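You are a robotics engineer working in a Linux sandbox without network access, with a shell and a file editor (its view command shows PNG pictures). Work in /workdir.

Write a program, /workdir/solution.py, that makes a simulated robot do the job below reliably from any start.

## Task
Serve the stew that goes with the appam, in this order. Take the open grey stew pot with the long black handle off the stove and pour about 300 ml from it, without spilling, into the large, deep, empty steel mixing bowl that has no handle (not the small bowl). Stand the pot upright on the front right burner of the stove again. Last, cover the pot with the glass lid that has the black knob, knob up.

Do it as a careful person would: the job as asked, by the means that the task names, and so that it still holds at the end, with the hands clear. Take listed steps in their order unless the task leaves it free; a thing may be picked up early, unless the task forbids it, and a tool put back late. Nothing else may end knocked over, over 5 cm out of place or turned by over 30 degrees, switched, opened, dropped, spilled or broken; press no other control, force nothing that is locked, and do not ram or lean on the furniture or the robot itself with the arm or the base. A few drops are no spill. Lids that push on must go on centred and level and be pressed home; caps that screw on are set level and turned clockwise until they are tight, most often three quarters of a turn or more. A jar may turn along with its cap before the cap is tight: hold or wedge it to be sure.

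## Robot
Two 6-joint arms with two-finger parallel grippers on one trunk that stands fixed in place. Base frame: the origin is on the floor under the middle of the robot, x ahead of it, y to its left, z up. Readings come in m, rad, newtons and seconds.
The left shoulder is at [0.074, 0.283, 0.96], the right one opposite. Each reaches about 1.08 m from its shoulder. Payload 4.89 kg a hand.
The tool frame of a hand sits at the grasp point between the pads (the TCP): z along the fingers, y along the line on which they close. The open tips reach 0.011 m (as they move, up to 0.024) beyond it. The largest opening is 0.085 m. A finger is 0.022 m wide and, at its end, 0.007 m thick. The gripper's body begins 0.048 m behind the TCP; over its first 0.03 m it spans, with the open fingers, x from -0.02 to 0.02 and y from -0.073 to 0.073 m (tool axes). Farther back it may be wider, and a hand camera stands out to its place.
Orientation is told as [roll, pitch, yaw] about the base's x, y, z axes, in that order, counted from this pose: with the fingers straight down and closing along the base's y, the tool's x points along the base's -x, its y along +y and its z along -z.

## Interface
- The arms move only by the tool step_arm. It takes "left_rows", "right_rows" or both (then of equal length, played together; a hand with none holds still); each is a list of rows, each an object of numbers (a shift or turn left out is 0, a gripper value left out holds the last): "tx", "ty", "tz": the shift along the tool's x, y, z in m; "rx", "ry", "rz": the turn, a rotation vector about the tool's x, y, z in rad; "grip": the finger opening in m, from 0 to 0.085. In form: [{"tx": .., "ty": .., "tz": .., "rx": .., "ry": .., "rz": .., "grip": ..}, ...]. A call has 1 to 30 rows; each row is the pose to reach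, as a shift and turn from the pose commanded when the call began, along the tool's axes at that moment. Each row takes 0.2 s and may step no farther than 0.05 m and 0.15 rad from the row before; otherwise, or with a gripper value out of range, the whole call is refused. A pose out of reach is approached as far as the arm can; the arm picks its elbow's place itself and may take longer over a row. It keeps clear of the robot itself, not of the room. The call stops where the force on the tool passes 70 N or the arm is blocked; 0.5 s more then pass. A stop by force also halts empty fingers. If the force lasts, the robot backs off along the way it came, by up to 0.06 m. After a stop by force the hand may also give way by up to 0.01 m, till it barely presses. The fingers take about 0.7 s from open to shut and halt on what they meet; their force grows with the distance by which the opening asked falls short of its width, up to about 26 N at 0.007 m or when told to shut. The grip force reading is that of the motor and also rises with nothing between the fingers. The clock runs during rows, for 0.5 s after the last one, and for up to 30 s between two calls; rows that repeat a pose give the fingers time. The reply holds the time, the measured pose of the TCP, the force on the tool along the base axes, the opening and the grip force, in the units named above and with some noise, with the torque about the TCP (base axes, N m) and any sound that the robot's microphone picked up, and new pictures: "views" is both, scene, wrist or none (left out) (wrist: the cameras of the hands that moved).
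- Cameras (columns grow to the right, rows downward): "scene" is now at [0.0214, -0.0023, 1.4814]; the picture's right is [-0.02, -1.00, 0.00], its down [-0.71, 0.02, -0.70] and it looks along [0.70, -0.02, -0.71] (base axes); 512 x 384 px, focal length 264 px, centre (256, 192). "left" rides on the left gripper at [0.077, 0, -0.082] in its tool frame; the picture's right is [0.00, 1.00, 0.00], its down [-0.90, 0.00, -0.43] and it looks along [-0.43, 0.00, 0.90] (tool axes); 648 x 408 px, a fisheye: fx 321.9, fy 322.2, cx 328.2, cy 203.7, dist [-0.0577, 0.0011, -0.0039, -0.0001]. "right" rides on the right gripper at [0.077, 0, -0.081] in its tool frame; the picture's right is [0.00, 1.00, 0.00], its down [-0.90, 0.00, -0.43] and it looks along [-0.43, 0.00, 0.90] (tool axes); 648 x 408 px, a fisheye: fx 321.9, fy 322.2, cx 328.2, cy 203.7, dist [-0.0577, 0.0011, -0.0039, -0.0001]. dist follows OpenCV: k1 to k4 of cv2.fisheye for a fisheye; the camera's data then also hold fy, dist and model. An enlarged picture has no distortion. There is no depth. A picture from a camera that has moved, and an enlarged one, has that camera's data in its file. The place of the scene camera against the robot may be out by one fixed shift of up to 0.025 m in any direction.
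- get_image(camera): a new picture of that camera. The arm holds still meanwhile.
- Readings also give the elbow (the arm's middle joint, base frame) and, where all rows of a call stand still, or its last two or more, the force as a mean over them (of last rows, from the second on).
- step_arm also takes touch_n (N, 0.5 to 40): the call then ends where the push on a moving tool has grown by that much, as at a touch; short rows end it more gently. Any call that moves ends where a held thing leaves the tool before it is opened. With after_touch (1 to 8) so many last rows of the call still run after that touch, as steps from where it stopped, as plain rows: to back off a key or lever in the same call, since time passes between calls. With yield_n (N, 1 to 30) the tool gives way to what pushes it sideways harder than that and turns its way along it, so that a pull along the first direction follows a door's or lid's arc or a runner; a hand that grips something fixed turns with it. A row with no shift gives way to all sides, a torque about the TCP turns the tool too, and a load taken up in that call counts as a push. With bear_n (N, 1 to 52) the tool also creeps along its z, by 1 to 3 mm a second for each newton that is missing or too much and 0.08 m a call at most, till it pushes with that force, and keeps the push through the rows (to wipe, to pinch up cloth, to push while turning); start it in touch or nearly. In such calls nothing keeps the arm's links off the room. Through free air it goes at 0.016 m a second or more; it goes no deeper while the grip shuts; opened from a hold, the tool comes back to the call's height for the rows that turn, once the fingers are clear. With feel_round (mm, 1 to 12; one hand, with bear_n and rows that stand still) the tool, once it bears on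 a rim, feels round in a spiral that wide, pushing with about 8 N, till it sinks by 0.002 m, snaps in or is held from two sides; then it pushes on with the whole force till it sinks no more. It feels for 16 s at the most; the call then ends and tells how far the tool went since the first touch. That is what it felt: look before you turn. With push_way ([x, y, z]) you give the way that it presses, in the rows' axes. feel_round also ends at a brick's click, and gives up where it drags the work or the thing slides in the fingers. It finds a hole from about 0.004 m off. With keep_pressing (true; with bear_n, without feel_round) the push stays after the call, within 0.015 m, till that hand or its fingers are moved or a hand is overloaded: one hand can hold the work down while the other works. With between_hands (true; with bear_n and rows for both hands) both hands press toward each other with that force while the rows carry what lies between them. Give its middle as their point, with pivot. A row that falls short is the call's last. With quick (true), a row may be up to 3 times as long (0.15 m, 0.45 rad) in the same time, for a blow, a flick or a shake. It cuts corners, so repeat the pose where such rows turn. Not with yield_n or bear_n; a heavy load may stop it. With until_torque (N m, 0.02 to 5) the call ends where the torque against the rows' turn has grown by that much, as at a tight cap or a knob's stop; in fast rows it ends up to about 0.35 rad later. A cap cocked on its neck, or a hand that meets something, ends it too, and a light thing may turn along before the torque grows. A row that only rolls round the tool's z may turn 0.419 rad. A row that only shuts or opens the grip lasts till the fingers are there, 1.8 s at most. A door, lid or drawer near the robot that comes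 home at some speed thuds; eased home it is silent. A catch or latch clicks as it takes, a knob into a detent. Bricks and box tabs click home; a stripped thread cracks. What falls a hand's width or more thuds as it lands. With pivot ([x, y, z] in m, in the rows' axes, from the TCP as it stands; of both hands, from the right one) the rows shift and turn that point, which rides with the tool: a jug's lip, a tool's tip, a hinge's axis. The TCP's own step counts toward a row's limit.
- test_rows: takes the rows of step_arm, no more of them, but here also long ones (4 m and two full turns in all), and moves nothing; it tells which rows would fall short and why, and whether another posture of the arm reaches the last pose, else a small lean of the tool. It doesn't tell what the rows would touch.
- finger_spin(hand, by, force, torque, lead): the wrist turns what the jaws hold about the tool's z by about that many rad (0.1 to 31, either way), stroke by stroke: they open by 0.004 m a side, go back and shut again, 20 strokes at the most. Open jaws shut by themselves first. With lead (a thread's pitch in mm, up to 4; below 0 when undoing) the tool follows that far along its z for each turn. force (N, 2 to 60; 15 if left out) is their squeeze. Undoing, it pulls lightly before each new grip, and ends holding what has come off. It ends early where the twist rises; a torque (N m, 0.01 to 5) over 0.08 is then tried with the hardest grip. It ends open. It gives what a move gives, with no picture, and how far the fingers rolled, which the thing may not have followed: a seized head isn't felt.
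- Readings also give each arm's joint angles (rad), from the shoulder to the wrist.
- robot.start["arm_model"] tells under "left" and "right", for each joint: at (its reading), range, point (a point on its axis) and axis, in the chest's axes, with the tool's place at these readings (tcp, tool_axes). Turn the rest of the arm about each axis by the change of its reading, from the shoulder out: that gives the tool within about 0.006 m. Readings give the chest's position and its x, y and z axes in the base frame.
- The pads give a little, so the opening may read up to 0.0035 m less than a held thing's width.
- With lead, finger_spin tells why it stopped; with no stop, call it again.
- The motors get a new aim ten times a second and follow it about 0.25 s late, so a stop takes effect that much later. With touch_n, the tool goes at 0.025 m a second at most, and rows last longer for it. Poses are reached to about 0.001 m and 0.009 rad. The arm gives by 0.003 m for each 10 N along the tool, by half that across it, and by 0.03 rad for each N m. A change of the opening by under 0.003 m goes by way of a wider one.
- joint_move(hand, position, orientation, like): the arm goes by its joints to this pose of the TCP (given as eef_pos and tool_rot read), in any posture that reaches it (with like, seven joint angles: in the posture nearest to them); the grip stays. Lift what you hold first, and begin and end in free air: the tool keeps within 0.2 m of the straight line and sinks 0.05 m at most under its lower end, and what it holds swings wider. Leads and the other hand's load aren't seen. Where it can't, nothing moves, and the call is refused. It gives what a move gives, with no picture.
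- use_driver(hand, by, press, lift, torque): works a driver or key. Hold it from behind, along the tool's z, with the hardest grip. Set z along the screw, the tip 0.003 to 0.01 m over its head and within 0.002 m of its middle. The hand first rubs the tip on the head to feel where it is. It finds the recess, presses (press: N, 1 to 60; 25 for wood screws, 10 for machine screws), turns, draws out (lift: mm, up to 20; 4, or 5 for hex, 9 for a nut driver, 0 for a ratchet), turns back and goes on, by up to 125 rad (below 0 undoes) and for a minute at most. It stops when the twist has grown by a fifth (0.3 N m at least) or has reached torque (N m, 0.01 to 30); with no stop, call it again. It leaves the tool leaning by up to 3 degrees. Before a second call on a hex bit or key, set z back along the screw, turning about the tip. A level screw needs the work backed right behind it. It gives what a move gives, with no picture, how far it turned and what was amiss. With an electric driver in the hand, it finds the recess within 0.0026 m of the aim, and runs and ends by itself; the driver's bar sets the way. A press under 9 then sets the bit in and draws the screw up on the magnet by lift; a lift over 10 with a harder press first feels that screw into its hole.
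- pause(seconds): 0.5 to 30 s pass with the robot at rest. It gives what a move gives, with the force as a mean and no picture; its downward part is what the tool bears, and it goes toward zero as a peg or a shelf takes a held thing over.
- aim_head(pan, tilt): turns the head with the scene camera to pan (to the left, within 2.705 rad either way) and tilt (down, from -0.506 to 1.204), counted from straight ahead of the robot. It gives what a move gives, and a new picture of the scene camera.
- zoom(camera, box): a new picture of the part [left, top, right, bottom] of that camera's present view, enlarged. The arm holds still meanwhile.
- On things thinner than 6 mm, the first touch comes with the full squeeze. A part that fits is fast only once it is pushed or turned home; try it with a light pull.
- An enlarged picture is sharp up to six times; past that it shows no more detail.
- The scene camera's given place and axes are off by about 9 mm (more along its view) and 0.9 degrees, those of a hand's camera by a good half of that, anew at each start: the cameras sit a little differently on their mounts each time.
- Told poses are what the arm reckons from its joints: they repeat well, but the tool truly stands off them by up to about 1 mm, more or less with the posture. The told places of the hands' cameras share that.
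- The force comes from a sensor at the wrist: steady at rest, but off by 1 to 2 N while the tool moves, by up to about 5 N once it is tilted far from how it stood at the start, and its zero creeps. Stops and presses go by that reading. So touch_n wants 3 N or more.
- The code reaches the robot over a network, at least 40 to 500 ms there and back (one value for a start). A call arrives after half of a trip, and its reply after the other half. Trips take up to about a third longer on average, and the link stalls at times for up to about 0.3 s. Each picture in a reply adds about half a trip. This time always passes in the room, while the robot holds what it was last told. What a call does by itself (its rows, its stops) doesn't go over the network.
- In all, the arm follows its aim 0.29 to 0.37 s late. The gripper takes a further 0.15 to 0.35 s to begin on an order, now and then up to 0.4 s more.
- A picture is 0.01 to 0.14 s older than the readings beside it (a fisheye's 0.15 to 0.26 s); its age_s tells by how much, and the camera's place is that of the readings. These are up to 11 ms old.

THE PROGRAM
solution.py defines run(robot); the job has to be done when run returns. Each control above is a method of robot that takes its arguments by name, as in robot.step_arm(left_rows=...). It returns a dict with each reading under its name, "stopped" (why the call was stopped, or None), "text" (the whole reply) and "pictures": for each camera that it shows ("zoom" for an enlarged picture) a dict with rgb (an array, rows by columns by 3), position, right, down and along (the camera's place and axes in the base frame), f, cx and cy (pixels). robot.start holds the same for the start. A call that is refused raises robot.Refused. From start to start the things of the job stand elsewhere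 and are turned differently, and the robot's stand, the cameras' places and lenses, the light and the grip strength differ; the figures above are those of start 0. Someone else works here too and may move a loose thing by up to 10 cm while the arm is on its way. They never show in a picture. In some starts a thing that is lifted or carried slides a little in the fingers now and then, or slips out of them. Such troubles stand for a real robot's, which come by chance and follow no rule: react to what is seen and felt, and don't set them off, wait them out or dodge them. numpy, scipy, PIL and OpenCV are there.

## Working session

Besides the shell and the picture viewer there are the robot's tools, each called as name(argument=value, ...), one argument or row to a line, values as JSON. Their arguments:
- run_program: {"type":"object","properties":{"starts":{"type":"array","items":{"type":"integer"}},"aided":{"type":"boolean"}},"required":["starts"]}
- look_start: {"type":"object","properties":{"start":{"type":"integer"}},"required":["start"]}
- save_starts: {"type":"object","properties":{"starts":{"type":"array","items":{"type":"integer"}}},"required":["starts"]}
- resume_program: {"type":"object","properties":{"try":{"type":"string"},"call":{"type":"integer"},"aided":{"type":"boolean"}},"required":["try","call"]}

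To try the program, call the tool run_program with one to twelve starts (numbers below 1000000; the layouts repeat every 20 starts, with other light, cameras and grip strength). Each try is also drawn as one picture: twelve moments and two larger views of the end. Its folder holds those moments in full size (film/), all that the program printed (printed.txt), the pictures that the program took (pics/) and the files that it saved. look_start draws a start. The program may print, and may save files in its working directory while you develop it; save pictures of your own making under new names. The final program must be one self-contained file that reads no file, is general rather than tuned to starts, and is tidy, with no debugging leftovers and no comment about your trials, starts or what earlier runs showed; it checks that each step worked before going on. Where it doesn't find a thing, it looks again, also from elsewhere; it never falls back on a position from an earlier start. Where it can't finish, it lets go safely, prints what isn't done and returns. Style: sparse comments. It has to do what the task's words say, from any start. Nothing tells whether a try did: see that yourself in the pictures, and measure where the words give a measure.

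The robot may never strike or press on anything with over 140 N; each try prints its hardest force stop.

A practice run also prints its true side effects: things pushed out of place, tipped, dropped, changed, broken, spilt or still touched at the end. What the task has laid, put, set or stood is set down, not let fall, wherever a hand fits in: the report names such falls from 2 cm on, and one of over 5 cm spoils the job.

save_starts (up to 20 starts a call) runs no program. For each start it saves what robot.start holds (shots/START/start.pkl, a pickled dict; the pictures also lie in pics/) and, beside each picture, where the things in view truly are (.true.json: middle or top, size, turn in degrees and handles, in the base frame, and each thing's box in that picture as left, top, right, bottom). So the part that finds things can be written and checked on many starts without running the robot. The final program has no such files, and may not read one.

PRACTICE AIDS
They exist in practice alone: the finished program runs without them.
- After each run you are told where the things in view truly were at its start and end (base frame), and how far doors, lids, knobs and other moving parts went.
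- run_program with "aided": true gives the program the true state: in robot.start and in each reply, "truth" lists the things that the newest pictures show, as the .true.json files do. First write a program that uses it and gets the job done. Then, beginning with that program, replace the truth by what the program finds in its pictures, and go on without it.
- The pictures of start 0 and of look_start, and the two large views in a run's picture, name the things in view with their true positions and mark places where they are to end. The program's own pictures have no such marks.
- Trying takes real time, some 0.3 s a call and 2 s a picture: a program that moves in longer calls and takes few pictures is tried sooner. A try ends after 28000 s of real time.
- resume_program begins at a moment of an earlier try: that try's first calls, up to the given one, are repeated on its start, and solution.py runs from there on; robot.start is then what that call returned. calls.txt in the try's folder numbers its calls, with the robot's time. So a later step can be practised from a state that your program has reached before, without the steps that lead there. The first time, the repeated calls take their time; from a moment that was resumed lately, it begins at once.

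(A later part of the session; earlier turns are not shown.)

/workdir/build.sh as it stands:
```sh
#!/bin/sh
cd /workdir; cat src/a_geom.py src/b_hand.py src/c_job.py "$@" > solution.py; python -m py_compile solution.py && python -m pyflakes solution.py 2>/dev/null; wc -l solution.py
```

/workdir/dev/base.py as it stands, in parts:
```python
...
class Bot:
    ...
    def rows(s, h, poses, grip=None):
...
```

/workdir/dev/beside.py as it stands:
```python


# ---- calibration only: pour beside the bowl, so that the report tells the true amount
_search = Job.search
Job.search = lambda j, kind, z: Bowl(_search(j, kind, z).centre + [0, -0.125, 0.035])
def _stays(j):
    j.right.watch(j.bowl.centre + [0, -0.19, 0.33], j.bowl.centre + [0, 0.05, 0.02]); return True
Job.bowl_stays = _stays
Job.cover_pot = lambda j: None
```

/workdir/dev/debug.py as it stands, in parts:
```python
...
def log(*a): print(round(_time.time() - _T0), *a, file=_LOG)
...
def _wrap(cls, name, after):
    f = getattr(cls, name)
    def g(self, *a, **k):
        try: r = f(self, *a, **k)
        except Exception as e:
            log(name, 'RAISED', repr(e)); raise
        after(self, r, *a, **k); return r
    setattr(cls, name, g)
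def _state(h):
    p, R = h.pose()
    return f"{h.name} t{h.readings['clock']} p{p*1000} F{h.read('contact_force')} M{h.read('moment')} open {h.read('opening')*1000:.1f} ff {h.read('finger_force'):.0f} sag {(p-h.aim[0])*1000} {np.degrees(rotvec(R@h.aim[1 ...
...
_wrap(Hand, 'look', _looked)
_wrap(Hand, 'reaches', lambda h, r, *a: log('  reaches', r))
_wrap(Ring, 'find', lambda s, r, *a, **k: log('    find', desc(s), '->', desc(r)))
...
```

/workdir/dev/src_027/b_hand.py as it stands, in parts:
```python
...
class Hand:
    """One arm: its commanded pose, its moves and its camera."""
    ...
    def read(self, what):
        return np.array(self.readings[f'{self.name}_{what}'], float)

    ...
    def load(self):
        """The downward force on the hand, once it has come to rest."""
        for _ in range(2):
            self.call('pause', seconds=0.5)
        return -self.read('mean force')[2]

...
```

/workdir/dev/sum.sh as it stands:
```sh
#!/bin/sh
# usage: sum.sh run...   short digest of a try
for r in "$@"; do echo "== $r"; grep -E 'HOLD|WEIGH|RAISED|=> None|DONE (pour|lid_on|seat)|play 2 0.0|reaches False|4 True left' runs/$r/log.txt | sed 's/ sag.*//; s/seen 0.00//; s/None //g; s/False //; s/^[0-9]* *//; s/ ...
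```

run_program(
  starts=[43,45,47,50,52,40],
  aided=true,
)

```text
start 43: the program ran to its end; ended at 195 s after 110 calls; force stops 0; side effects: spilled 147 ml or g; something was spilt; picture: runs/030_start43/film.png
truly, at the start (base frame, m): stew pot middle [0.693, 0.254, 0.985], turned -90.0 degrees; steel mixing bowl middle [0.547, -0.04, 0.847], turned -12.0 degrees; large glass lid middle [0.507, -0.485, 0.829], turned 158.0 degrees; front right burner knob middle [0.566, 0.24, 0.854], turned to 0.0 degrees (shut 0.0, open 150.0)
truly, at the end (base frame, m): stew pot middle [0.707, 0.261, 0.985], turned -90.0 degrees; steel mixing bowl middle [0.547, -0.04, 0.847], turned -12.0 degrees; large glass lid middle [0.507, -0.485, 0.829], turned 158.0 degrees; back right burner knob middle [0.566, 0.36, 0.854], turned to 0.0 degrees (shut 0.0, open 150.0); front right burner knob middle [0.566, 0.24, 0.854], turned to 0.0 degrees (shut 0.0, open 150.0); back left burner knob middle [0.566, 0.49, 0.854], turned to 150.0 degrees (shut 0.0, open 150.0); pan support middle [0.742, 0.249, 0.917], turned -44.0 degrees
truly, parts that move: front right burner knob turns from 0 (shut) to 150 (open) degrees: 0 at the start, 0 to 0 on the way, 0 at the end; back right burner knob turns from 0 (shut) to 150 (open) degrees: 0 at the start, 0 to 0 on the way, 0 at the end; back left burner knob turns from 0 (shut) to 150 (open) degrees: 150 at the start, 150 to 150 on the way, 150 at the end; front left burner knob turns from 0 (shut) to 150 (open) degrees: 0 at the start, 0 to 0 on the way, 0 at the end
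Done: about 294 ml served, the pot is back on its burner and covered.

start 45: the program ran to its end; ended at 230 s after 110 calls; force stops 0; side effects: spilled 155 ml or g; something was spilt; picture: runs/030_start45/film.png
truly, at the start (base frame, m): stew pot middle [0.693, 0.305, 0.985], turned -90.0 degrees; steel mixing bowl middle [0.494, -0.013, 0.847], turned -84.0 degrees; large glass lid middle [0.49, -0.304, 0.829], turned 28.0 degrees; back right burner knob middle [0.566, 0.41, 0.854], turned to 0.0 degrees (shut 0.0, open 150.0); front right burner knob middle [0.566, 0.29, 0.854], turned to 0.0 degrees (shut 0.0, open 150.0); back left burner knob middle [0.566, 0.54, 0.854], turned to 150.0 degrees (shut 0.0, open 150.0); pan support middle [0.742, 0.3, 0.917], turned -44.0 degrees; burner head middle [0.742, 0.3, 0.909], turned 48.0 degrees
truly, at the end (base frame, m): stew pot middle [0.708, 0.309, 0.985], turned -90.0 degrees; steel mixing bowl middle [0.494, -0.013, 0.847], turned -84.0 degrees; large glass lid middle [0.49, -0.304, 0.829], turned 28.0 degrees; front right burner knob middle [0.566, 0.29, 0.854], turned to 0.0 degrees (shut 0.0, open 150.0); back right burner knob middle [0.566, 0.41, 0.854], turned to 0.0 degrees (shut 0.0, open 150.0); pan support middle [0.742, 0.299, 0.917], turned -44.0 degrees; burner head middle [0.742, 0.3, 0.909], turned 48.0 degrees
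truly, parts that move: back right burner knob turns from 0 (shut) to 150 (open) degrees: 0 at the start, 0 to 0 on the way, 0 at the end; front right burner knob turns from 0 (shut) to 150 (open) degrees: 0 at the start, 0 to 0 on the way, 0 at the end; back left burner knob turns from 0 (shut) to 150 (open) degrees: 150 at the start, 150 to 150 on the way, 150 at the end; front left burner knob turns from 0 (shut) to 150 (open) degrees: 0 at the start, 0 to 0 on the way, 0 at the end
Done: about 354 ml served, the pot is back on its burner and covered.

start 47: the program ran to its end; ended at 483 s after 257 calls; force stops 0; side effects: spilled 136 ml or g; something was spilt; picture: runs/030_start47/film.png
truly, at the start (base frame, m): stew pot middle [0.793, 0.254, 0.985], turned -90.0 degrees; steel mixing bowl middle [0.61, -0.057, 0.847], turned -42.0 degrees; large glass lid middle [0.631, -0.431, 0.829], turned 174.0 degrees
truly, at the end (base frame, m): stew pot middle [0.811, 0.265, 0.985], turned -98.0 degrees; steel mixing bowl middle [0.61, -0.057, 0.847], turned -42.0 degrees; large glass lid middle [0.631, -0.431, 0.829], turned 174.0 degrees; back right burner knob middle [0.666, 0.36, 0.854], turned to 0.0 degrees (shut 0.0, open 150.0)
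truly, parts that move: front right burner knob turns from 0 (shut) to 150 (open) degrees: 0 at the start, 0 to 0 on the way, 0 at the end; back right burner knob turns from 0 (shut) to 150 (open) degrees: 0 at the start, 0 to 0 on the way, 0 at the end; back left burner knob turns from 0 (shut) to 150 (open) degrees: 150 at the start, 150 to 150 on the way, 150 at the end; front left burner knob turns from 0 (shut) to 150 (open) degrees: 0 at the start, 0 to 0 on the way, 0 at the end
Trouble: left hand: a pose is out of reach
Trouble: left hand: a pose is out of reach
Done: about 306 ml served, the pot is back on its burner and covered.

start 50: the program ran to its end; ended at 201 s after 113 calls; force stops 0; side effects: spilled 149 ml or g; something was spilt; picture: runs/030_start50/film.png
truly, at the start (base frame, m): stew pot middle [0.743, 0.255, 0.985], turned -90.0 degrees; steel mixing bowl middle [0.565, -0.088, 0.847], turned -142.0 degrees; large glass lid middle [0.551, -0.442, 0.829], turned -78.0 degrees; front right burner knob middle [0.616, 0.24, 0.854], turned to 0.0 degrees (shut 0.0, open 150.0); back right burner knob middle [0.616, 0.36, 0.854], turned to 0.0 degrees (shut 0.0, open 150.0); pan support middle [0.792, 0.25, 0.917], turned -44.0 degrees; back left burner knob middle [0.616, 0.49, 0.854], turned to 150.0 degrees (shut 0.0, open 150.0)
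truly, at the end (base frame, m): stew pot middle [0.76, 0.264, 0.985], turned -100.0 degrees; steel mixing bowl middle [0.565, -0.088, 0.847], turned -142.0 degrees; large glass lid middle [0.551, -0.442, 0.829], turned -78.0 degrees; back right burner knob middle [0.616, 0.36, 0.854], turned to 0.0 degrees (shut 0.0, open 150.0); front right burner knob middle [0.616, 0.24, 0.854], turned to 0.0 degrees (shut 0.0, open 150.0)
truly, parts that move: front right burner knob turns from 0 (shut) to 150 (open) degrees: 0 at the start, 0 to 0 on the way, 0 at the end; back right burner knob turns from 0 (shut) to 150 (open) degrees: 0 at the start, 0 to 0 on the way, 0 at the end; back left burner knob turns from 0 (shut) to 150 (open) degrees: 150 at the start, 150 to 150 on the way, 150 at the end; front left burner knob turns from 0 (shut) to 150 (open) degrees: 0 at the start, 0 to 0 on the way, 0 at the end
Done: about 296 ml served, the pot is back on its burner and covered.

start 52: the program ran to its end; ended at 251 s after 144 calls; force stops 0; side effects: spilled 244 ml or g; something was spilt; picture: runs/030_start52/film.png
truly, at the start (base frame, m): stew pot middle [0.693, 0.354, 0.985], turned -90.0 degrees; steel mixing bowl middle [0.509, 0.049, 0.847], turned 168.0 degrees; large glass lid middle [0.514, -0.362, 0.829], turned 11.0 degrees; front right burner knob middle [0.566, 0.34, 0.854], turned to 0.0 degrees (shut 0.0, open 150.0); back right burner knob middle [0.566, 0.46, 0.854], turned to 0.0 degrees (shut 0.0, open 150.0)
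truly, at the end (base frame, m): stew pot middle [0.708, 0.358, 0.985], turned -89.0 degrees; steel mixing bowl middle [0.509, 0.049, 0.847], turned 168.0 degrees; large glass lid middle [0.514, -0.362, 0.829], turned 11.0 degrees; front right burner knob middle [0.566, 0.34, 0.854], turned to 0.0 degrees (shut 0.0, open 150.0); back right burner knob middle [0.566, 0.46, 0.854], turned to 0.0 degrees (shut 0.0, open 150.0); pan support middle [0.743, 0.348, 0.917], turned -43.0 degrees; burner head middle [0.742, 0.35, 0.909], turned 48.0 degrees
truly, parts that move: front right burner knob turns from 0 (shut) to 150 (open) degrees: 0 at the start, 0 to 0 on the way, 0 at the end; back right burner knob turns from 0 (shut) to 150 (open) degrees: 0 at the start, 0 to 0 on the way, 0 at the end; back left burner knob turns from 0 (shut) to 150 (open) degrees: 150 at the start, 150 to 150 on the way, 150 at the end; front left burner knob turns from 0 (shut) to 150 (open) degrees: 0 at the start, 0 to 0 on the way, 0 at the end
Done: about 308 ml served, the pot is back on its burner and covered.

start 40: the program ran to its end; ended at 104 s after 51 calls; force stops 0; side effects: stew pot is still touched; picture: runs/030_start40/film.png
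truly, at the start (base frame, m): stew pot middle [0.743, 0.354, 0.985], turned -90.0 degrees; steel mixing bowl middle [0.545, 0.046, 0.847], turned 88.0 degrees; large glass lid middle [0.531, -0.365, 0.829], turned -78.0 degrees; front right burner knob middle [0.616, 0.34, 0.854], turned to 0.0 degrees (shut 0.0, open 150.0); back right burner knob middle [0.616, 0.46, 0.854], turned to 0.0 degrees (shut 0.0, open 150.0)
truly, at the end (base frame, m): stew pot middle [0.483, 0.026, 1.018], turned -121.0 degrees; steel mixing bowl middle [0.545, 0.046, 0.847], turned 88.0 degrees; front right burner top [0.792, 0.35, 0.941], turned -90.0 degrees; large glass lid middle [0.531, -0.365, 0.829], turned -78.0 degrees; front right burner knob middle [0.616, 0.34, 0.854], turned to 0.0 degrees (shut 0.0, open 150.0); batter pot middle [0.8, -0.24, 0.846], turned -90.0 degrees; back right burner knob middle [0.616, 0.46, 0.854], turned to 0.0 degrees (shut 0.0, open 150.0); pan support middle [0.792, 0.35, 0.917], turned -44.0 degrees; burner head middle [0.792, 0.35, 0.909], turned 48.0 degrees; appam pan middle [0.828, 0.015, 0.826], turned -90.0 degrees
truly, parts that move: front right burner knob turns from 0 (shut) to 150 (open) degrees: 0 at the start, 0 to 0 on the way, 0 at the end; back right burner knob turns from 0 (shut) to 150 (open) degrees: 0 at the start, 0 to 0 on the way, 0 at the end; back left burner knob turns from 0 (shut) to 150 (open) degrees: 150 at the start, 150 to 150 on the way, 150 at the end; front left burner knob turns from 0 (shut) to 150 (open) degrees: 0 at the start, 0 to 0 on the way, 0 at the end
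Trouble: left hand: a pose is out of reach
Not done: pouring the stew, standing the pot on its burner, covering the pot
```

```bash
cd /workdir && cp dev/final_029.py solution.py; python dev/level.py runs/030_start{43,45,47,50,52}; dev/sum.sh 030_start43 030_start45 030_start50 030_start52 | grep -E "==|WEIGH"; python - <<'E'
import cv2, glob, numpy as np
ims=[]
for r in sorted(glob.glob('runs/030_*')):
    f=sorted(glob.glob(r+'/film/*.png'))[-1]
    im=cv2.imread(f); h,w=im.shape[:2]
    c=im[int(h*0.35):int(h*0.85), int(w*0.3):int(w*0.8)]
    c=cv2.resize(c,(600,450),interpolation=cv2.INTER_CUBIC)
    cv2.putText(c,r[-2:],(5,25),0,0.9,(0,255,255),2); ims.append(c)
cv2.imwrite('dev/ends_030.png',np.vstack([np.hstack(ims[i:i+3]) for i in range(0,len(ims),3)]))
E
```

```text
runs/030_start43 depth 27.3 -> 39.9 mm (seen 1.00 0.99)  level says 294 ml, weighing says ['294']
runs/030_start45 depth 28.6 -> 41.2 mm (seen 1.00 0.99)  level says 297 ml, weighing says ['354']
runs/030_start47 depth 28.9 -> 42.1 mm (seen 1.00 0.98)  level says 312 ml, weighing says ['306']
runs/030_start50 depth 31.1 -> 42.9 mm (seen 1.00 0.98)  level says 283 ml, weighing says ['296']
runs/030_start52 depth 28.0 -> 42.0 mm (seen 1.00 0.99)  level says 330 ml, weighing says ['308']
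== 030_start43
WEIGH [2010.3 2074.1] tilt 26.5 poured 0
WEIGH [1860.1 1907.1] tilt 26.5 poured 0
WEIGH [1846. 1927.] tilt 30.94 poured 150
WEIGH [1702.2 1769.6] tilt 30.94 poured 150
== 030_start45
WEIGH [2060.6 2039.5] tilt 26.5 poured 0
WEIGH [1922.1 1909.6] tilt 26.5 poured 0
WEIGH [1919.1 1938.6] tilt 31.32 poured 139
WEIGH [1703.8 1800.2] tilt 31.32 poured 139
== 030_start50
WEIGH [2151.1 2065.7] tilt 26.5 poured 0
WEIGH [1981.3 1909.3] tilt 26.5 poured 0
WEIGH [1982.8 1899. ] tilt 30.31 poured 170
WEIGH [1856.3 1769.3] tilt 30.31 poured 170
== 030_start52
WEIGH [1998.7 2033.9] tilt 26.5 poured 0
WEIGH [1886. 1868.1] tilt 26.5 poured 0
WEIGH [1882.8 1874.4] tilt 31.5 poured 113
WEIGH [1706.2 1737.9] tilt 31.5 poured 113
WEIGH [1717.1 1713.5] tilt 31.7 poured 289
WEIGH [1717.3 1677.4] tilt 31.7 poured 289
WEIGH [1703.3 1666.8] tilt 31.9 poured 289
WEIGH [1684.2 1659.9] tilt 31.9 poured 289
```

View /workdir/dev/ends_030.png

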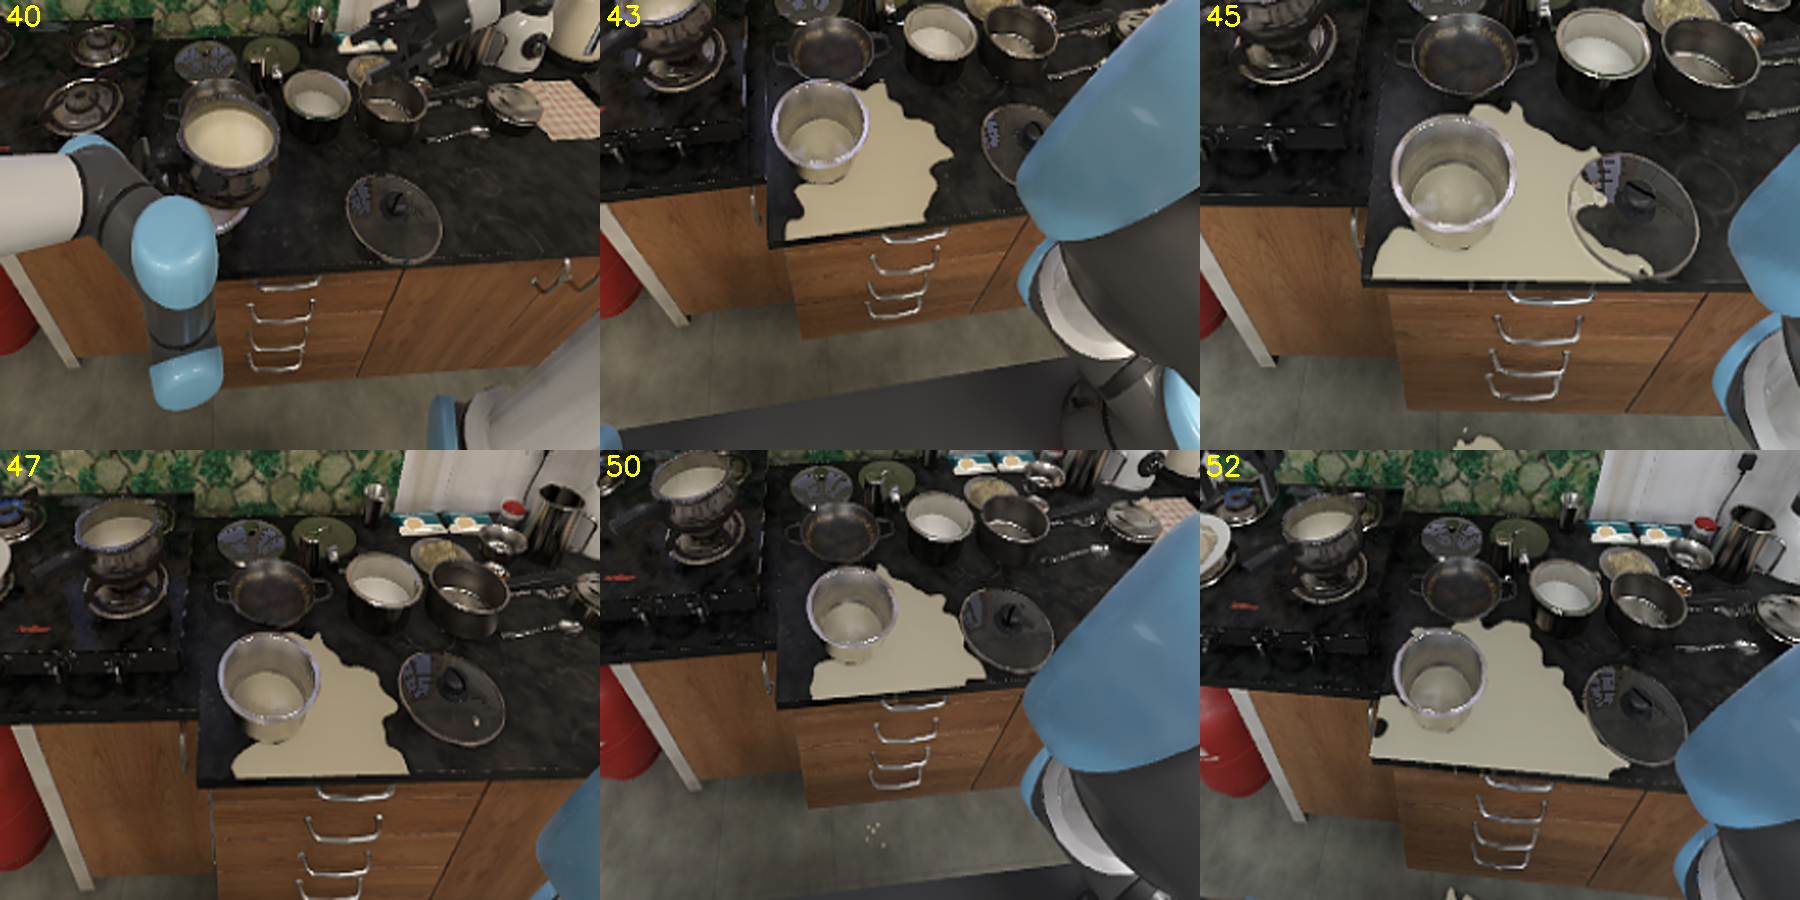

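```bash
cd /workdir && tail -32 runs/030_start40/log.txt | cut -c1-260; echo; grep -n -B6 -A3 "RAISED" runs/030_start47/log.txt | cut -c1-240 | head -70
```

```text
128   play 1 None None False left t72.0 p[ 676.2  422.4 1012.5] F[ 0.   0.9 -1.7] M[ 0.1 -0.2  0. ] open 76.3 ff 0 sag [ 0.   0.  -0.1] [-0.3 -0.4 -0.1] q[ 0.   0.3  0.   2.   0.7 -2.2 -0.9]
131   play 13 None 3 True left t74.2 p[ 676.   422.3 1016.9] F[-0.4  1.1 -2.8] M[ 0.1 -0.2 -0. ] open 76.3 ff 0 sag [0. 0. 0.] [0. 0. 0.] q[ 0.   0.3  0.   2.   0.7 -2.2 -0.9]
131   corner [93.6 37.4]
137   play 5 None None False left t75.9 p[ 673.8  425.6 1010.6] F[ 0.   0.1 -1.5] M[0.4 0.3 0.1] open 77.5 ff 4 sag [-0.  -0.1 -0.2] [0.8 1.2 0.1] q[ 0.   0.3  0.   2.   0.7 -2.2 -0.8]
154   play 2 0.06 None False left t78.4 p[ 674.2  425.5 1008.8] F[ 0.3 -0.1 -9.4] M[ 1.4  1.1 -0.1] open 66.8 ff 31 sag [ 0.4 -0.2 -2. ] [2.2 2.5 0. ] q[ 0.   0.3  0.   2.   0.7 -2.2 -0.8]
154 DONE seat_grip True 0
175   play 5 None None False left t81.5 p[ 674.5  426.  1025. ] F[ -0.4   1.1 -25. ] M[ 1.9  1.7 -0. ] open 66.8 ff 31 sag [0.7 0.3 0.2] [ 0.1  0.5 -0.1] q[ 0.   0.3  0.   2.   0.7 -2.2 -0.7]
186   load 24.35 83.8 [-0.26, 0.83, -24.35] [1.8, 1.8, -0.03]
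207   play 10 None None False left t86.5 p[ 674.7  425.2 1060.5] F[ -0.5   0.7 -24.5] M[1.8 1.8 0. ] open 66.8 ff 30 sag [ 0.9 -0.5 -0.3] [ 0.1  0.5 -0.1] q[ 0.   0.2  0.   1.9  0.6 -2.2 -0.7]
211   look p10_right
211     find Pot [ 776.3  345.5 1093.8] n[-4.   4.8] yaw 139.8 seen 0.00 -> Pot [ 772.5  345.9 1095.1] n[-3.9  6. ] yaw 135.7 seen 0.87
211     find Pot [ 772.5  345.9 1095.1] n[-3.9  6. ] yaw 135.7 seen 0.87 -> Pot [ 772.5  345.9 1095.1] n[-3.9  6. ] yaw 135.7 seen 0.87
211   see Pot [ 776.3  345.5 1093.8] n[-4.   4.8] yaw 139.8 seen 0.00 => Pot [ 772.5  345.9 1095.1] n[-3.9  6. ] yaw 135.7 seen 0.87
211 HOLD [105.9  68.8  33.3] [-29.  102.2 -97. ] Pot [ 772.5  345.9 1095.1] n[-3.9  6. ] yaw 135.7 seen 0.00
211 DONE take_pot None 0
240   play 11 None None False right t90.2 p[ 546.6 -230.2 1150.3] F[1.3 1.6 0.2] M[-0.1  0.1  0.3] open 85.2 ff 0 sag [ 0.2  0.9 -0.2] [ 0.1 -0.2 -0.3] q[-0.3 -0.   0.   1.8  1.2  0.6  0.9]
242   reaches True
270   play 24 None None False left t96.0 p[ 455.7  113.7 1060.3] F[ -0.2   0.7 -24.6] M[2.4 0.7 0.1] open 65.6 ff 26 sag [ 0.6 -0.4  1.5] [ 0.8 -0.1  0.3] q[ 0.8  0.1  0.   2.1  0.6 -2.5 -0.8]
274   look p11_right
275     find Pot [ 510.9   -2.9 1080.4] n[0.5 0.6] yaw 110.4 seen 0.00 -> Pot [ 505.3   -1.4 1080.7] n[-0.  1.] yaw 107.2 seen 0.89
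275     find Pot [ 505.3   -1.4 1080.7] n[-0.  1.] yaw 107.2 seen 0.89 -> Pot [ 505.3   -1.4 1080.7] n[-0.  1.] yaw 107.2 seen 0.89
275   see Pot [ 510.9   -2.9 1080.4] n[0.5 0.6] yaw 110.4 seen 0.00 => Pot [ 505.3   -1.4 1080.7] n[-0.  1.] yaw 107.2 seen 0.89
275 HOLD [104.3  66.9  28.1] [-31.8 103.  -99.2] Pot [ 505.3   -1.4 1080.7] n[-0.  1.] yaw 107.2 seen 0.00
278   play 1 None None False right t97.6 p[ 546.4 -230.4 1150.3] F[1.6 1.8 0.2] M[-0.1  0.1  0.3] open 85.2 ff 0 sag [ 0.   0.7 -0.2] [-0.  -0.  -0.1] q[-0.3 -0.   0.   1.8  1.2  0.6  0.9]
278 DONE carry_to_bowl -29.850922045450915 0
294 play RAISED Trouble('left hand: a pose is out of reach')
294 pour RAISED Trouble('left hand: a pose is out of reach')
305 play RAISED Trouble('left hand: a pose is out of reach')
305 return_pot RAISED Trouble('left hand: a pose is out of reach')
311 play RAISED Trouble('left hand: a pose is out of reach')
311 clear_stove RAISED Trouble('left hand: a pose is out of reach')
311 serve RAISED Trouble('left hand: a pose is out of reach')

76-275     find Pot [ 578.8 -104.2 1080.7] n[0.6 0.9] yaw 110.2 seen 0.00 -> Pot [ 572.2 -104.5 1078.5] n[ 0.4 -0.2] yaw 106.0 seen 0.93
77-275     find Pot [ 572.2 -104.5 1078.5] n[ 0.4 -0.2] yaw 106.0 seen 0.93 -> Pot [ 572.2 -104.5 1078.5] n[ 0.4 -0.2] yaw 106.0 seen 0.93
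78-275   see Pot [ 578.8 -104.2 1080.7] n[0.6 0.9] yaw 110.2 seen 0.00 => Pot [ 572.2 -104.5 1078.5] n[ 0.4 -0.2] yaw 106.0 seen 0.93
79-275 HOLD [105.4  69.7  28.2] [-33. 103. -99.] Pot [ 572.2 -104.5 1078.5] n[ 0.4 -0.2] yaw 106.0 seen 0.00
80-279   play 1 None None False right t99.5 p[ 616.4 -333.9 1158.1] F[-1.9 -2.1  2.2] M[-0.1 -0.1 -0.3] open 85.3 ff 0 sag [ 1.  -0.9 -0.8] [-0.2 -0.   0.2] q[-0.5  0.2  0.   1.5  0.9  0.7  0.7]
81-279 DONE carry_to_bowl -29.864905917536106 0
82:281 play RAISED Trouble('left hand: a pose is out of reach')
83:281 pour RAISED Trouble('left hand: a pose is out of reach')
84-282   play 3 None None False left t102.7 p[ 522.7   12.  1060.7] F[ -0.7  -2.6 -24. ] M[2.5 0.8 0.4] open 66.4 ff 29 sag [ 0.1 -0.8  0.2] [ 0.3  0.2 -0.1] q[ 0.8  0.4  0.   1.7  0.5 -2.6 -0.8]
85-282   reaches False
86-282   reaches True
--
113-345     find Pot [ 842.2  246.3 1030.4] n[-0.1  1.5] yaw 129.5 seen 0.98 -> Pot [ 842.2  246.3 1030.4] n[-0.1  1.5] yaw 129.5 seen 0.98
114-345   see Pot [ 842.6  249.5 1031.4] n[-0.3  2. ] yaw 130.0 seen 0.00 => Pot [ 842.2  246.3 1030.4] n[-0.1  1.5] yaw 129.5 seen 0.98
115-345 DONE return_pot None 0
116-349   play 20 None None False right t133.8 p[ 298.9 -599.3 1249.4] F[-0.2 -1.1  1.3] M[ 0.1 -0.   0. ] open 85.3 ff 0 sag [-1.1  0.7 -0.6] [ 0.1 -0.1  0. ] q[-1.1 -0.5  0.   1.6  1.2  1.6 -1.1]
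117-352   play 4 0.085 None False left t135.4 p[ 659.1  436.  1250.3] F[-1.6 -2.  -0.8] M[ 0.1 -0.1  0.2] open 84.8 ff 0 sag [ 1.2 -2.7  0.3] [ 0.8  0.6 -0.1] q[-0.1 -0.1  0.   1.7  0.1 -1.9 -1. ]
118-366 DONE clear_stove None 0
119:366 serve RAISED Trouble('left hand: a pose is out of reach')
120-368   play 1 None None False right t150.6 p[ 298.8 -599.5 1248.9] F[ 0.2 -0.1 -0.1] M[0. 0. 0.] open 85.3 ff 0 sag [-1.2  0.5 -1.1] [-0.2  0.   0. ] q[-1.1 -0.5  0.   1.6  1.2  1.6 -1.1]
121-369   play 4 None None False left t152.2 p[ 599.5  329.6 1300.1] F[ 0.1 -0.9  0.3] M[0.1 0.  0. ] open 84.8 ff 0 sag [-0.5 -0.4  0.1] [ 0.2  0.2 -0.1] q[-0.1  0.1  0.   1.1  1.3  1.6 -0.1]
122-371   look p15_left
--
183-603     find Pot [ 577.5 -104.4 1081.8] n[0.4 1.3] yaw 110.1 seen 0.00 -> Pot [ 568.7 -106.3 1078.8] n[-0. -0.] yaw 103.8 seen 0.90
184-604     find Pot [ 568.7 -106.3 1078.8] n[-0. -0.] yaw 103.8 seen 0.90 -> Pot [ 568.7 -106.3 1078.8] n[-0. -0.] yaw 103.8 seen 0.90
185-604   see Pot [ 577.5 -104.4 1081.8] n[0.4 1.3] yaw 110.1 seen 0.00 => Pot [ 568.7 -106.3 1078.8] n[-0. -0.] yaw 103.8 seen 0.90
186-604 HOLD [105.1  70.4  25.6] [ -35.1  102.9 -100.2] Pot [ 568.7 -106.3 1078.8] n[-0. -0.] yaw 103.8 seen 0.00
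187-605   play 1 None None False right t238.0 p[ 616.9 -334.  1157.7] F[-2.2 -3.2  3.2] M[-0.1 -0.2 -0.3] open 85.3 ff 0 sag [ 1.5 -1.  -1.2] [ 0.1 -0.1  0.1] q[-0.5  0.2  0.   1.5  0.9  0.6  0.7]
188-605 DONE carry_to_bowl -19.40023004370002 0
189:608 play RAISED Trouble('left hand: a pose is out of reach')
190:608 pour RAISED Trouble('left hand: a pose is out of reach')
191-609   play 3 None None False left t242.5 p[ 521.4   11.7 1060.3] F[ -0.9  -2.3 -23.9] M[2.5 0.7 0.3] open 66.4 ff 29 sag [-0.7 -0.3 -0.1] [0.1 0.3 0.1] q[ 0.8  0.4  0.   1.7  0.5 -2.6 -0.8]
192-609   reaches True
193-630   play 25 None None False left t248.5 p[ 749.1  336.8 1058.8] F[ -2.1  -2.3 -22.8] M[1.9 1.8 0.2] open 66.4 ff 29 sag [-1.   0.6 -1.6] [-0.2  0.8  0.3] q[ 0.2  0.4  0.   1.6  0.4 -2.4 -0.8]
--
217-665     find Pot [ 843.   248.4 1030.3] n[-0.1  1.4] yaw 131.1 seen 1.00 -> Pot [ 843.   248.4 1030.3] n[-0.1  1.4] yaw 131.1 seen 1.00
218-665   see Pot [ 842.1  250.5 1031. ] n[-0.2  2.3] yaw 129.7 seen 0.00 => Pot [ 843.   248.4 1030.3] n[-0.1  1.4] yaw 131.1 seen 1.00
219-665 DONE return_pot None 0
220-669   play 21 None None False right t274.4 p[ 303.2 -603.8 1248.7] F[ 0.2 -0.8  0.1] M[0.1 0.1 0. ] open 85.3 ff 0 sag [ 3.2 -3.8 -1.3] [0.3 0.  0.4] q[-1.1 -0.5  0.   1.6  1.2  1.6 -1.1]
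221-670   play 4 0.085 None False left t276.1 p[ 660.3  437.2 1251.8] F[-2.  -1.9 -1.1] M[ 0.1 -0.1  0.2] open 84.8 ff 0 sag [ 2.  -3.4  1.8] [ 0.9  0.6 -0.2] q[-0.1 -0.1  0.   1.7  0.1 -1.9 -1. ]
222-681 DONE clear_stove None 0
223:681 serve RAISED Trouble('left hand: a pose is out of reach')
224-682   play 1 None None False right t292.5 p[ 303.9 -603.6 1248.5] F[0.6 0.1 0.4] M[-0.   0.1  0. ] open 85.3 ff 0 sag [ 3.9 -3.6 -1.5] [0.1 0.  0.4] q[-1.1 -0.5  0.   1.6  1.2  1.6 -1.1]
225-683   play 4 None None False left t294.1 p[ 599.5  330.4 1300. ] F[-0.6 -0.1  0.7] M[ 0.  -0.1 -0. ] open 84.8 ff 0 sag [-0.5  0.4  0. ] [0.2 0.2 0.2] q[-0.1  0.1  0.   1.1  1.3  1.6 -0.1]
226-685   look p27_left
```

```bash
cd /workdir && cat dev/t_reach.py | head -80; python - <<'E'
import pickle
s=pickle.load(open('shots/0/start.pkl','rb'))
import pprint; pprint.pprint(s['arm_model']['left'])
E
```

```text
import pickle, json, glob
exec(open('dev/base.py').read())
def leaning(azimuth, lean, roll=0.0):
    azimuth, lean, roll = np.radians([azimuth, lean, roll])
    return rot(UP * azimuth) @ rot([0, -lean, 0]) @ rot(UP * roll) @ DOWN
st = pickle.load(open('shots/0/start.pkl','rb'))
for h in ('left','right'):
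    K = Kin(st, h)
    print(h, K.pt.round(3).tolist(), K.ax.round(2).tolist(), K.lim.round(2).tolist(), K.tcp, K.at)
for h, base in (('right',(0.06,-0.42)),('left',(0.06,0.42))):
  K = Kin(st, h)
  for z, azs in ((1.09,(45,) if h=='right' else (-5,)),(0.85,(0,) if h=='right' else (-55,))):
    for az in azs:
      for lean in (0,15,25,35,45,55,65):
        q = K.at.copy(); last=None
        R0 = K.R; 
        p0 = np.array([*base,z]) + 0.6*np.array([np.cos(np.radians(az)),np.sin(np.radians(az)),0])
        R = leaning(az, lean, 0)
        for u in np.linspace(0,1,12):
            q1 = K.ik(K.tcp+(p0-K.tcp)*u, rot(Rot.from_matrix(R@R0.T).as_rotvec()*u)@R0, q)
            if q1 is not None: q=q1
        for d in np.arange(0.6,1.3,0.005):
            p = np.array([*base,z]) + d*np.array([np.cos(np.radians(az)),np.sin(np.radians(az)),0])
            q1 = K.ik(p, R, q)
            if q1 is None: break
            q=q1; last=d
        print(h, z, az, lean, last and round(last,3), q.round(2))
rows=[]
for s in range(20):
    T={}
    for f in glob.glob(f'shots/{s}/pics/*.true.json'):
        t = json.load(open(f)); t = t if isinstance(t,list) else t.get('things', t)
        for x in t: T[x['name']] = x
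    L=np.array(T['large glass lid']['centre']); B=np.array(T['steel mixing bowl']['centre']); C=np.array(T['stew pot']['centre'])+[0.049,-0.004,0]
    print(s, L[:2], B[:2], C[:2], 'L from left', np.hypot(*(L[:2]-[0.06,0.42])).round(2), 'pot from right', np.hypot(*(C[:2]-[0.06,-0.42])).round(2), 'LB', np.hypot(*(L-B)[:2]).round(3))
{'at': [-0.1042, -0.21345, 0.0, 1.47288, 1.25995, 1.5708, -0.10385],
 'axis': [[0.0, 0.0, -1.0],
          [-0.104, 0.9946, 0.0],
          [0.0, 0.0, 0.0],
          [-0.104, 0.9946, 0.0],
          [0.104, -0.9946, 0.0],
          [0.9946, 0.104, 0.0004],
          [-0.0004, -0.0001, 1.0]],
 'point': [[0.06, 0.42, 0.0],
           [0.0744, 0.2827, 0.0],
           [0.0744, 0.2827, 0.0],
           [-0.0288, 0.4037, 0.4154],
           [0.3424, 0.4425, 0.5354],
           [0.3556, 0.3162, 0.5354],
           [0.4551, 0.3266, 0.4354]],
 'range': [[-2.96706, 2.96706],
           [-1.65806, 1.95477],
           [0.0, 0.0],
           [0.03491, 2.86234],
           [-1.15192, 4.76475],
           [-2.96706, 2.96706],
           [-3.05433, 3.05433]],
 'slides': [False, False, False, False, False, False, False],
 'tcp': [0.4551, 0.3266, 0.2934],
 'tool_axes': [[-1.0, -0.0004, -0.0004],
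               [-0.0004, 1.0, 0.0001],
               [0.0004, 0.0001, -1.0]]}
```

```bash
cd /workdir && python - <<'E'
p='dev/debug.py'; s=open(p).read()
s=s.replace("log(name, 'RAISED', repr(e)); raise","log(name, 'RAISED', repr(e), *([self.readings['text'], _state(self)] if name == 'play' else [])); raise")
s=s.replace("_wrap(Hand, 'reaches', lambda h, r, *a: log('  reaches', r))","""def _reaches(h, poses):
    t = h.robot.test_rows(**h.rows(poses))['text']; r = 'every row is in reach' in t
    log('  reaches', r, '' if r else t.replace('\\n', ' | ')); return r
Hand.reaches = _reaches""")
open(p,'w').write(s)
E
./build.sh dev/debug.py dev/beside.py; cat dev/base.py | head -70; tail -8 runs/030_start40/calls.txt; grep -n "play 2[0-9] None None False left" -A1 runs/02[67]_*/log.txt | grep -o "q\[.*" | sort | uniq -c | sort -rn | head -20
```

```text
949 solution.py
import numpy as np, cv2, pickle, time
from scipy.spatial.transform import Rotation as Rot

DOWN = np.diag([-1.0, 1.0, -1.0])

def rot(v):
    return Rot.from_rotvec(np.asarray(v, float)).as_matrix()

def from_rpy(rpy):
    return Rot.from_euler('xyz', rpy).as_matrix() @ DOWN

def to_rpy(R):
    return Rot.from_matrix(R @ DOWN).as_euler('xyz')

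class Bot:
    def __init__(s, robot):
        s.r = robot
        s.last = robot.start
        s.cmd = {h: s.pose(h) for h in ('left', 'right')}
        s.n = 0
    def pose(s, h):
        return np.array(s.last[h + '_eef_pos'], float), from_rpy(s.last[h + '_tool_rot'])
    def rows(s, h, poses, grip=None):
        p0, R0 = s.cmd[h]
        out = []
        for p, R in poses:
            t = R0.T @ (p - p0); w = Rot.from_matrix(R0.T @ R).as_rotvec()
            row = dict(zip(('tx', 'ty', 'tz', 'rx', 'ry', 'rz'), map(float, (*t, *w))))
            if grip is not None: row['grip'] = float(grip)
            out.append(row)
        return out
    def play(s, h, poses, grip=None, **kw):
        for i in range(0, len(poses), 30):
            part = poses[i:i + 30]
            s.last = s.r.step_arm(**{h + '_rows': s.rows(h, part, grip)}, **kw)
            for l in s.last['text'].split('\n'):
                if 'out of reach' in l or 'ound' in l: print('!!', l)
            if s.last['stopped']:
                print('stopped', s.last['stopped'])
                s.cmd[h] = s.pose(h)
                return False
            s.cmd[h] = part[-1]
        return True
    def line(s, h, p, R=None, v=0.04, w=0.12, smooth=False):
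        p0, R0 = s.cmd[h]
        p = np.asarray(p, float)
        R = R0 if R is None else R
        rv = Rot.from_matrix(R @ R0.T).as_rotvec()
        n = max(1, int(np.ceil(max(np.linalg.norm(p - p0) / v, np.linalg.norm(rv) / w) * (1.57 if smooth else 1))))
        u = np.arange(1, n + 1) / n
        if smooth: u = (1 - np.cos(np.pi * u)) / 2
        return [(p0 + (p - p0) * a, rot(rv * a) @ R0) for a in u]
    def move(s, h, p, R=None, v=0.04, w=0.12, grip=None, smooth=False, **kw):
        return s.play(h, s.line(h, p, R, v, w, smooth), grip, **kw)
    def grip(s, h, g, n=1):
        return s.play(h, [s.cmd[h]] * n, g)
    def pic(s, cam, name=None, box=None):
        r = s.r.zoom(camera=cam, box=[int(b) for b in box]) if box is not None else s.r.get_image(camera=cam)
        p = r['pictures']['zoom' if box is not None else cam]
        if name:
            pickle.dump(dict(p, truth=r.get('truth')), open(name + '.pkl', 'wb'))
            cv2.imwrite(name + '.png', p['rgb'][:, :, ::-1])
        return p

def project(c, P):
    d = np.asarray(P, float) - c['position']
    x, y, z = d @ c['right'], d @ c['down'], d @ c['along']
    if c.get('model') == 'fisheye':
        r = np.hypot(x, y) + 1e-12
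        t = np.arctan2(r, z); k = c['dist']
44 90.2 s step_arm
45 90.3 s test_rows
46 96.0 s step_arm
47 96.1 s zoom
48 97.6 s step_arm
49 101.2 s step_arm
50 102.9 s step_arm
51 104.4 s step_arm
      3 q[0.4 0.5 0.  1.5 3.1 0.8 2.8]
      2 q[0.2 0.4 0.  1.5 3.  0.7 2.7]
      2 q[ 0.1  0.1  0.   2.   0.6 -2.3 -0.8]
      1 q[0.4 0.6 0.  1.3 3.  0.8 2.8]
      1 q[0.4 0.4 0.  1.5 3.1 0.8 2.8]
      1 q[0.3 0.7 0.  1.1 2.9 0.8 2.8]
      1 q[0.3 0.6 0.  1.3 2.9 0.7 2.8]
      1 q[0.3 0.5 0.  1.4 3.  0.8 2.8]
      1 q[0.2 0.5 0.  1.4 2.9 0.7 2.7]
      1 q[0.2 0.3 0.  1.7 3.  0.7 2.7]
      1 q[-0.2  0.5  0.   1.   1.9  1.3  2.6]
      1 q[-0.2  0.3  0.   1.2  1.9  1.3  2.6]
      1 q[-0.2  0.2  0.   1.4  1.9  1.3  2.6]
      1 q[-0.2  0.2  0.   1.4  1.9  1.3  2.5]
      1 q[-0.1  0.5  0.   1.   1.8  1.3  2.6]
      1 q[-0.1  0.4  0.   1.2  1.9  1.3  2.6]
      1 q[-0.   0.5  0.   0.9  1.8  1.3  2.6]
      1 q[-0.   0.4  0.   1.2  1.9  1.3  2.6]
      1 q[-0.   0.3  0.   1.3  1.9  1.3  2.6]
      1 q[-0.   0.1  0.   2.   0.6 -2.2 -0.8]
```

run_program(
  starts=[40,47],
  aided=true,
)

```text
start 40: the program ran to its end; ended at 222 s after 126 calls; force stops 0; side effects: spilled 263 ml or g; something was spilt; picture: runs/031_start40/film.png
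truly, at the start (base frame, m): stew pot middle [0.743, 0.354, 0.985], turned -90.0 degrees; steel mixing bowl middle [0.545, 0.046, 0.847], turned 88.0 degrees; large glass lid middle [0.531, -0.365, 0.829], turned -78.0 degrees; front right burner knob middle [0.616, 0.34, 0.854], turned to 0.0 degrees (shut 0.0, open 150.0); back right burner knob middle [0.616, 0.46, 0.854], turned to 0.0 degrees (shut 0.0, open 150.0)
truly, at the end (base frame, m): stew pot middle [0.756, 0.356, 0.985], turned -89.0 degrees; steel mixing bowl middle [0.545, 0.046, 0.847], turned 88.0 degrees; large glass lid middle [0.531, -0.365, 0.829], turned -78.0 degrees; front right burner knob middle [0.616, 0.34, 0.854], turned to 0.0 degrees (shut 0.0, open 150.0); back right burner knob middle [0.616, 0.46, 0.854], turned to 0.0 degrees (shut 0.0, open 150.0)
truly, parts that move: front right burner knob turns from 0 (shut) to 150 (open) degrees: 0 at the start, 0 to 0 on the way, 0 at the end; back right burner knob turns from 0 (shut) to 150 (open) degrees: 0 at the start, 0 to 0 on the way, 0 at the end; back left burner knob turns from 0 (shut) to 150 (open) degrees: 150 at the start, 150 to 150 on the way, 150 at the end; front left burner knob turns from 0 (shut) to 150 (open) degrees: 0 at the start, 0 to 0 on the way, 0 at the end
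Done: about 310 ml served, the pot is back on its burner and covered.

start 47: the program ran to its end; ended at 250 s after 144 calls; force stops 0; side effects: spilled 166 ml or g; something was spilt; picture: runs/031_start47/film.png
truly, at the start (base frame, m): stew pot middle [0.793, 0.254, 0.985], turned -90.0 degrees; steel mixing bowl middle [0.61, -0.057, 0.847], turned -42.0 degrees; large glass lid middle [0.631, -0.431, 0.829], turned 174.0 degrees
truly, at the end (base frame, m): stew pot middle [0.807, 0.261, 0.985], turned -90.0 degrees; steel mixing bowl middle [0.61, -0.057, 0.847], turned -42.0 degrees; large glass lid middle [0.631, -0.431, 0.829], turned 174.0 degrees; back right burner knob middle [0.666, 0.36, 0.854], turned to 0.0 degrees (shut 0.0, open 150.0)
truly, parts that move: front right burner knob turns from 0 (shut) to 150 (open) degrees: 0 at the start, 0 to 0 on the way, 0 at the end; back right burner knob turns from 0 (shut) to 150 (open) degrees: 0 at the start, 0 to 0 on the way, 0 at the end; back left burner knob turns from 0 (shut) to 150 (open) degrees: 150 at the start, 150 to 150 on the way, 150 at the end; front left burner knob turns from 0 (shut) to 150 (open) degrees: 0 at the start, 0 to 0 on the way, 0 at the end
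Done: about 294 ml served, the pot is back on its burner and covered.
```

```bash
cd /workdir && cat > solution.py <<'E'
import numpy as np
def run(robot):
    print(robot.start['text'])
    for k in ('tx','ty','tz'):
        for s in (-0.01, 0.01):
            print(k, s, robot.test_rows(left_rows=[{k: s}])['text'])
E
grep -n "POT\|DONE search" runs/030_start40/log.txt | cut -c1-200; grep -n "step_arm\|test_rows\|zoom" runs/030_start47/calls.txt | sed -n 40,52p
```

```text
13:11 DONE search Bowl [546.9  46.7 890. ] n[-0.3 -0.3] yaw -0.0 seen 0.96 0
45:90 POT Pot [ 778.   344.5 1030.3] n[-0.1  1.5] yaw 140.0 seen 0.00 burner [ 790.   348.5 1030.3] mount [1.5 6.9 1.7] [-0.2  0.1  0.3] RMOUNT [ 0.9  0.2 -6.7] [ 0.   0.5 -0.4]
55:55 111.8 s zoom
56:56 112.5 s test_rows
57:57 112.6 s test_rows
58:58 115.0 s step_arm
59:59 115.1 s zoom
60:60 115.8 s test_rows
61:61 115.9 s test_rows
62:62 117.1 s step_arm
63:63 120.5 s step_arm
64:64 122.2 s step_arm
65:65 124.7 s step_arm
66:66 126.9 s step_arm
67:67 128.3 s step_arm
```

resume_program(
  try="030_start40",
  call=49,
  aided=true,
)

```text
start 40: the program ran to its end; ended at 102 s after 6 calls; force stops 0; side effects: stew pot is still touched; picture: runs/032_start40/film.png
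truly, at the start (base frame, m): stew pot middle [0.743, 0.354, 0.985], turned -90.0 degrees; steel mixing bowl middle [0.545, 0.046, 0.847], turned 88.0 degrees; large glass lid middle [0.531, -0.365, 0.829], turned -78.0 degrees; front right burner knob middle [0.616, 0.34, 0.854], turned to 0.0 degrees (shut 0.0, open 150.0); back right burner knob middle [0.616, 0.46, 0.854], turned to 0.0 degrees (shut 0.0, open 150.0)
truly, at the end (base frame, m): stew pot middle [0.482, 0.028, 1.02], turned -121.0 degrees; steel mixing bowl middle [0.545, 0.046, 0.847], turned 88.0 degrees; front right burner top [0.792, 0.35, 0.941], turned -90.0 degrees; large glass lid middle [0.531, -0.365, 0.829], turned -78.0 degrees; front right burner knob middle [0.616, 0.34, 0.854], turned to 0.0 degrees (shut 0.0, open 150.0); batter pot middle [0.8, -0.24, 0.846], turned -90.0 degrees; back right burner knob middle [0.616, 0.46, 0.854], turned to 0.0 degrees (shut 0.0, open 150.0); pan support middle [0.792, 0.35, 0.917], turned -44.0 degrees; burner head middle [0.792, 0.35, 0.909], turned 48.0 degrees
truly, parts that move: front right burner knob turns from 0 (shut) to 150 (open) degrees: 0 at the start, 0 to 0 on the way, 0 at the end; back right burner knob turns from 0 (shut) to 150 (open) degrees: 0 at the start, 0 to 0 on the way, 0 at the end; back left burner knob turns from 0 (shut) to 150 (open) degrees: 150 at the start, 150 to 150 on the way, 150 at the end; front left burner knob turns from 0 (shut) to 150 (open) degrees: 0 at the start, 0 to 0 on the way, 0 at the end
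clock: 101.2
left_eef_pos: [0.4559, 0.1105, 1.0569]
left_tool_rot: [-1.519, 0.598, 1.812]
left_contact_force: [-0.3, 0.5, -24.2]
left_moment: [2.27, 0.79, 0.09]
left_opening: 0.0656
left_finger_force: 26.9
left_joint angles: [0.808, 0.12, 0.0, 2.032, 0.499, -2.59, -0.902]
left_elbow: [0.09, 0.3779, 1.3819]
left hand out of reach, approached as far as the arm can: row 10 (row 10: the arm would meet the robot's body; short by 0.001 m and 0.052 rad)
right_eef_pos: [0.5461, -0.2304, 1.1501]
right_tool_rot: [0.002, 1.103, -1.569]
right_contact_force: [1.2, 1.2, 0.4]
right_moment: [-0.12, 0.07, 0.24]
right_opening: 0.0852
right_finger_force: 0.0
right_joint angles: [-0.333, -0.003, 0.0, 1.756, 1.176, 0.567, 0.913]
right_elbow: [0.0612, -0.413, 1.3849]
left joints allow a turn about the tool's z of: [2.094, -2.618]
chest position: [0.0004, -0.0001, 0.9602]
chest axes: [[1.0, 0.0, -0.0003], [0.0, 1.0, 0.0], [0.0003, 0.0, 1.0]]
head pan, tilt: [-0.058, 0.742]
tx -0.01 every row is in reach
tx 0.01 left hand would fall short: row 1 (row 1: the arm would meet the robot's body; short by 0.01 m and 0.0 rad; another posture of the arm reaches the last pose)
ty -0.01 every row is in reach
ty 0.01 left hand would fall short: row 1 (row 1: the arm would meet the robot's body; short by 0.01 m and 0.0 rad; another posture of the arm reaches the last pose)
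tz -0.01 left hand would fall short: row 1 (row 1: the arm would meet the robot's body; short by 0.01 m and 0.0 rad; another posture of the arm reaches the last pose)
tz 0.01 every row is in reach
```

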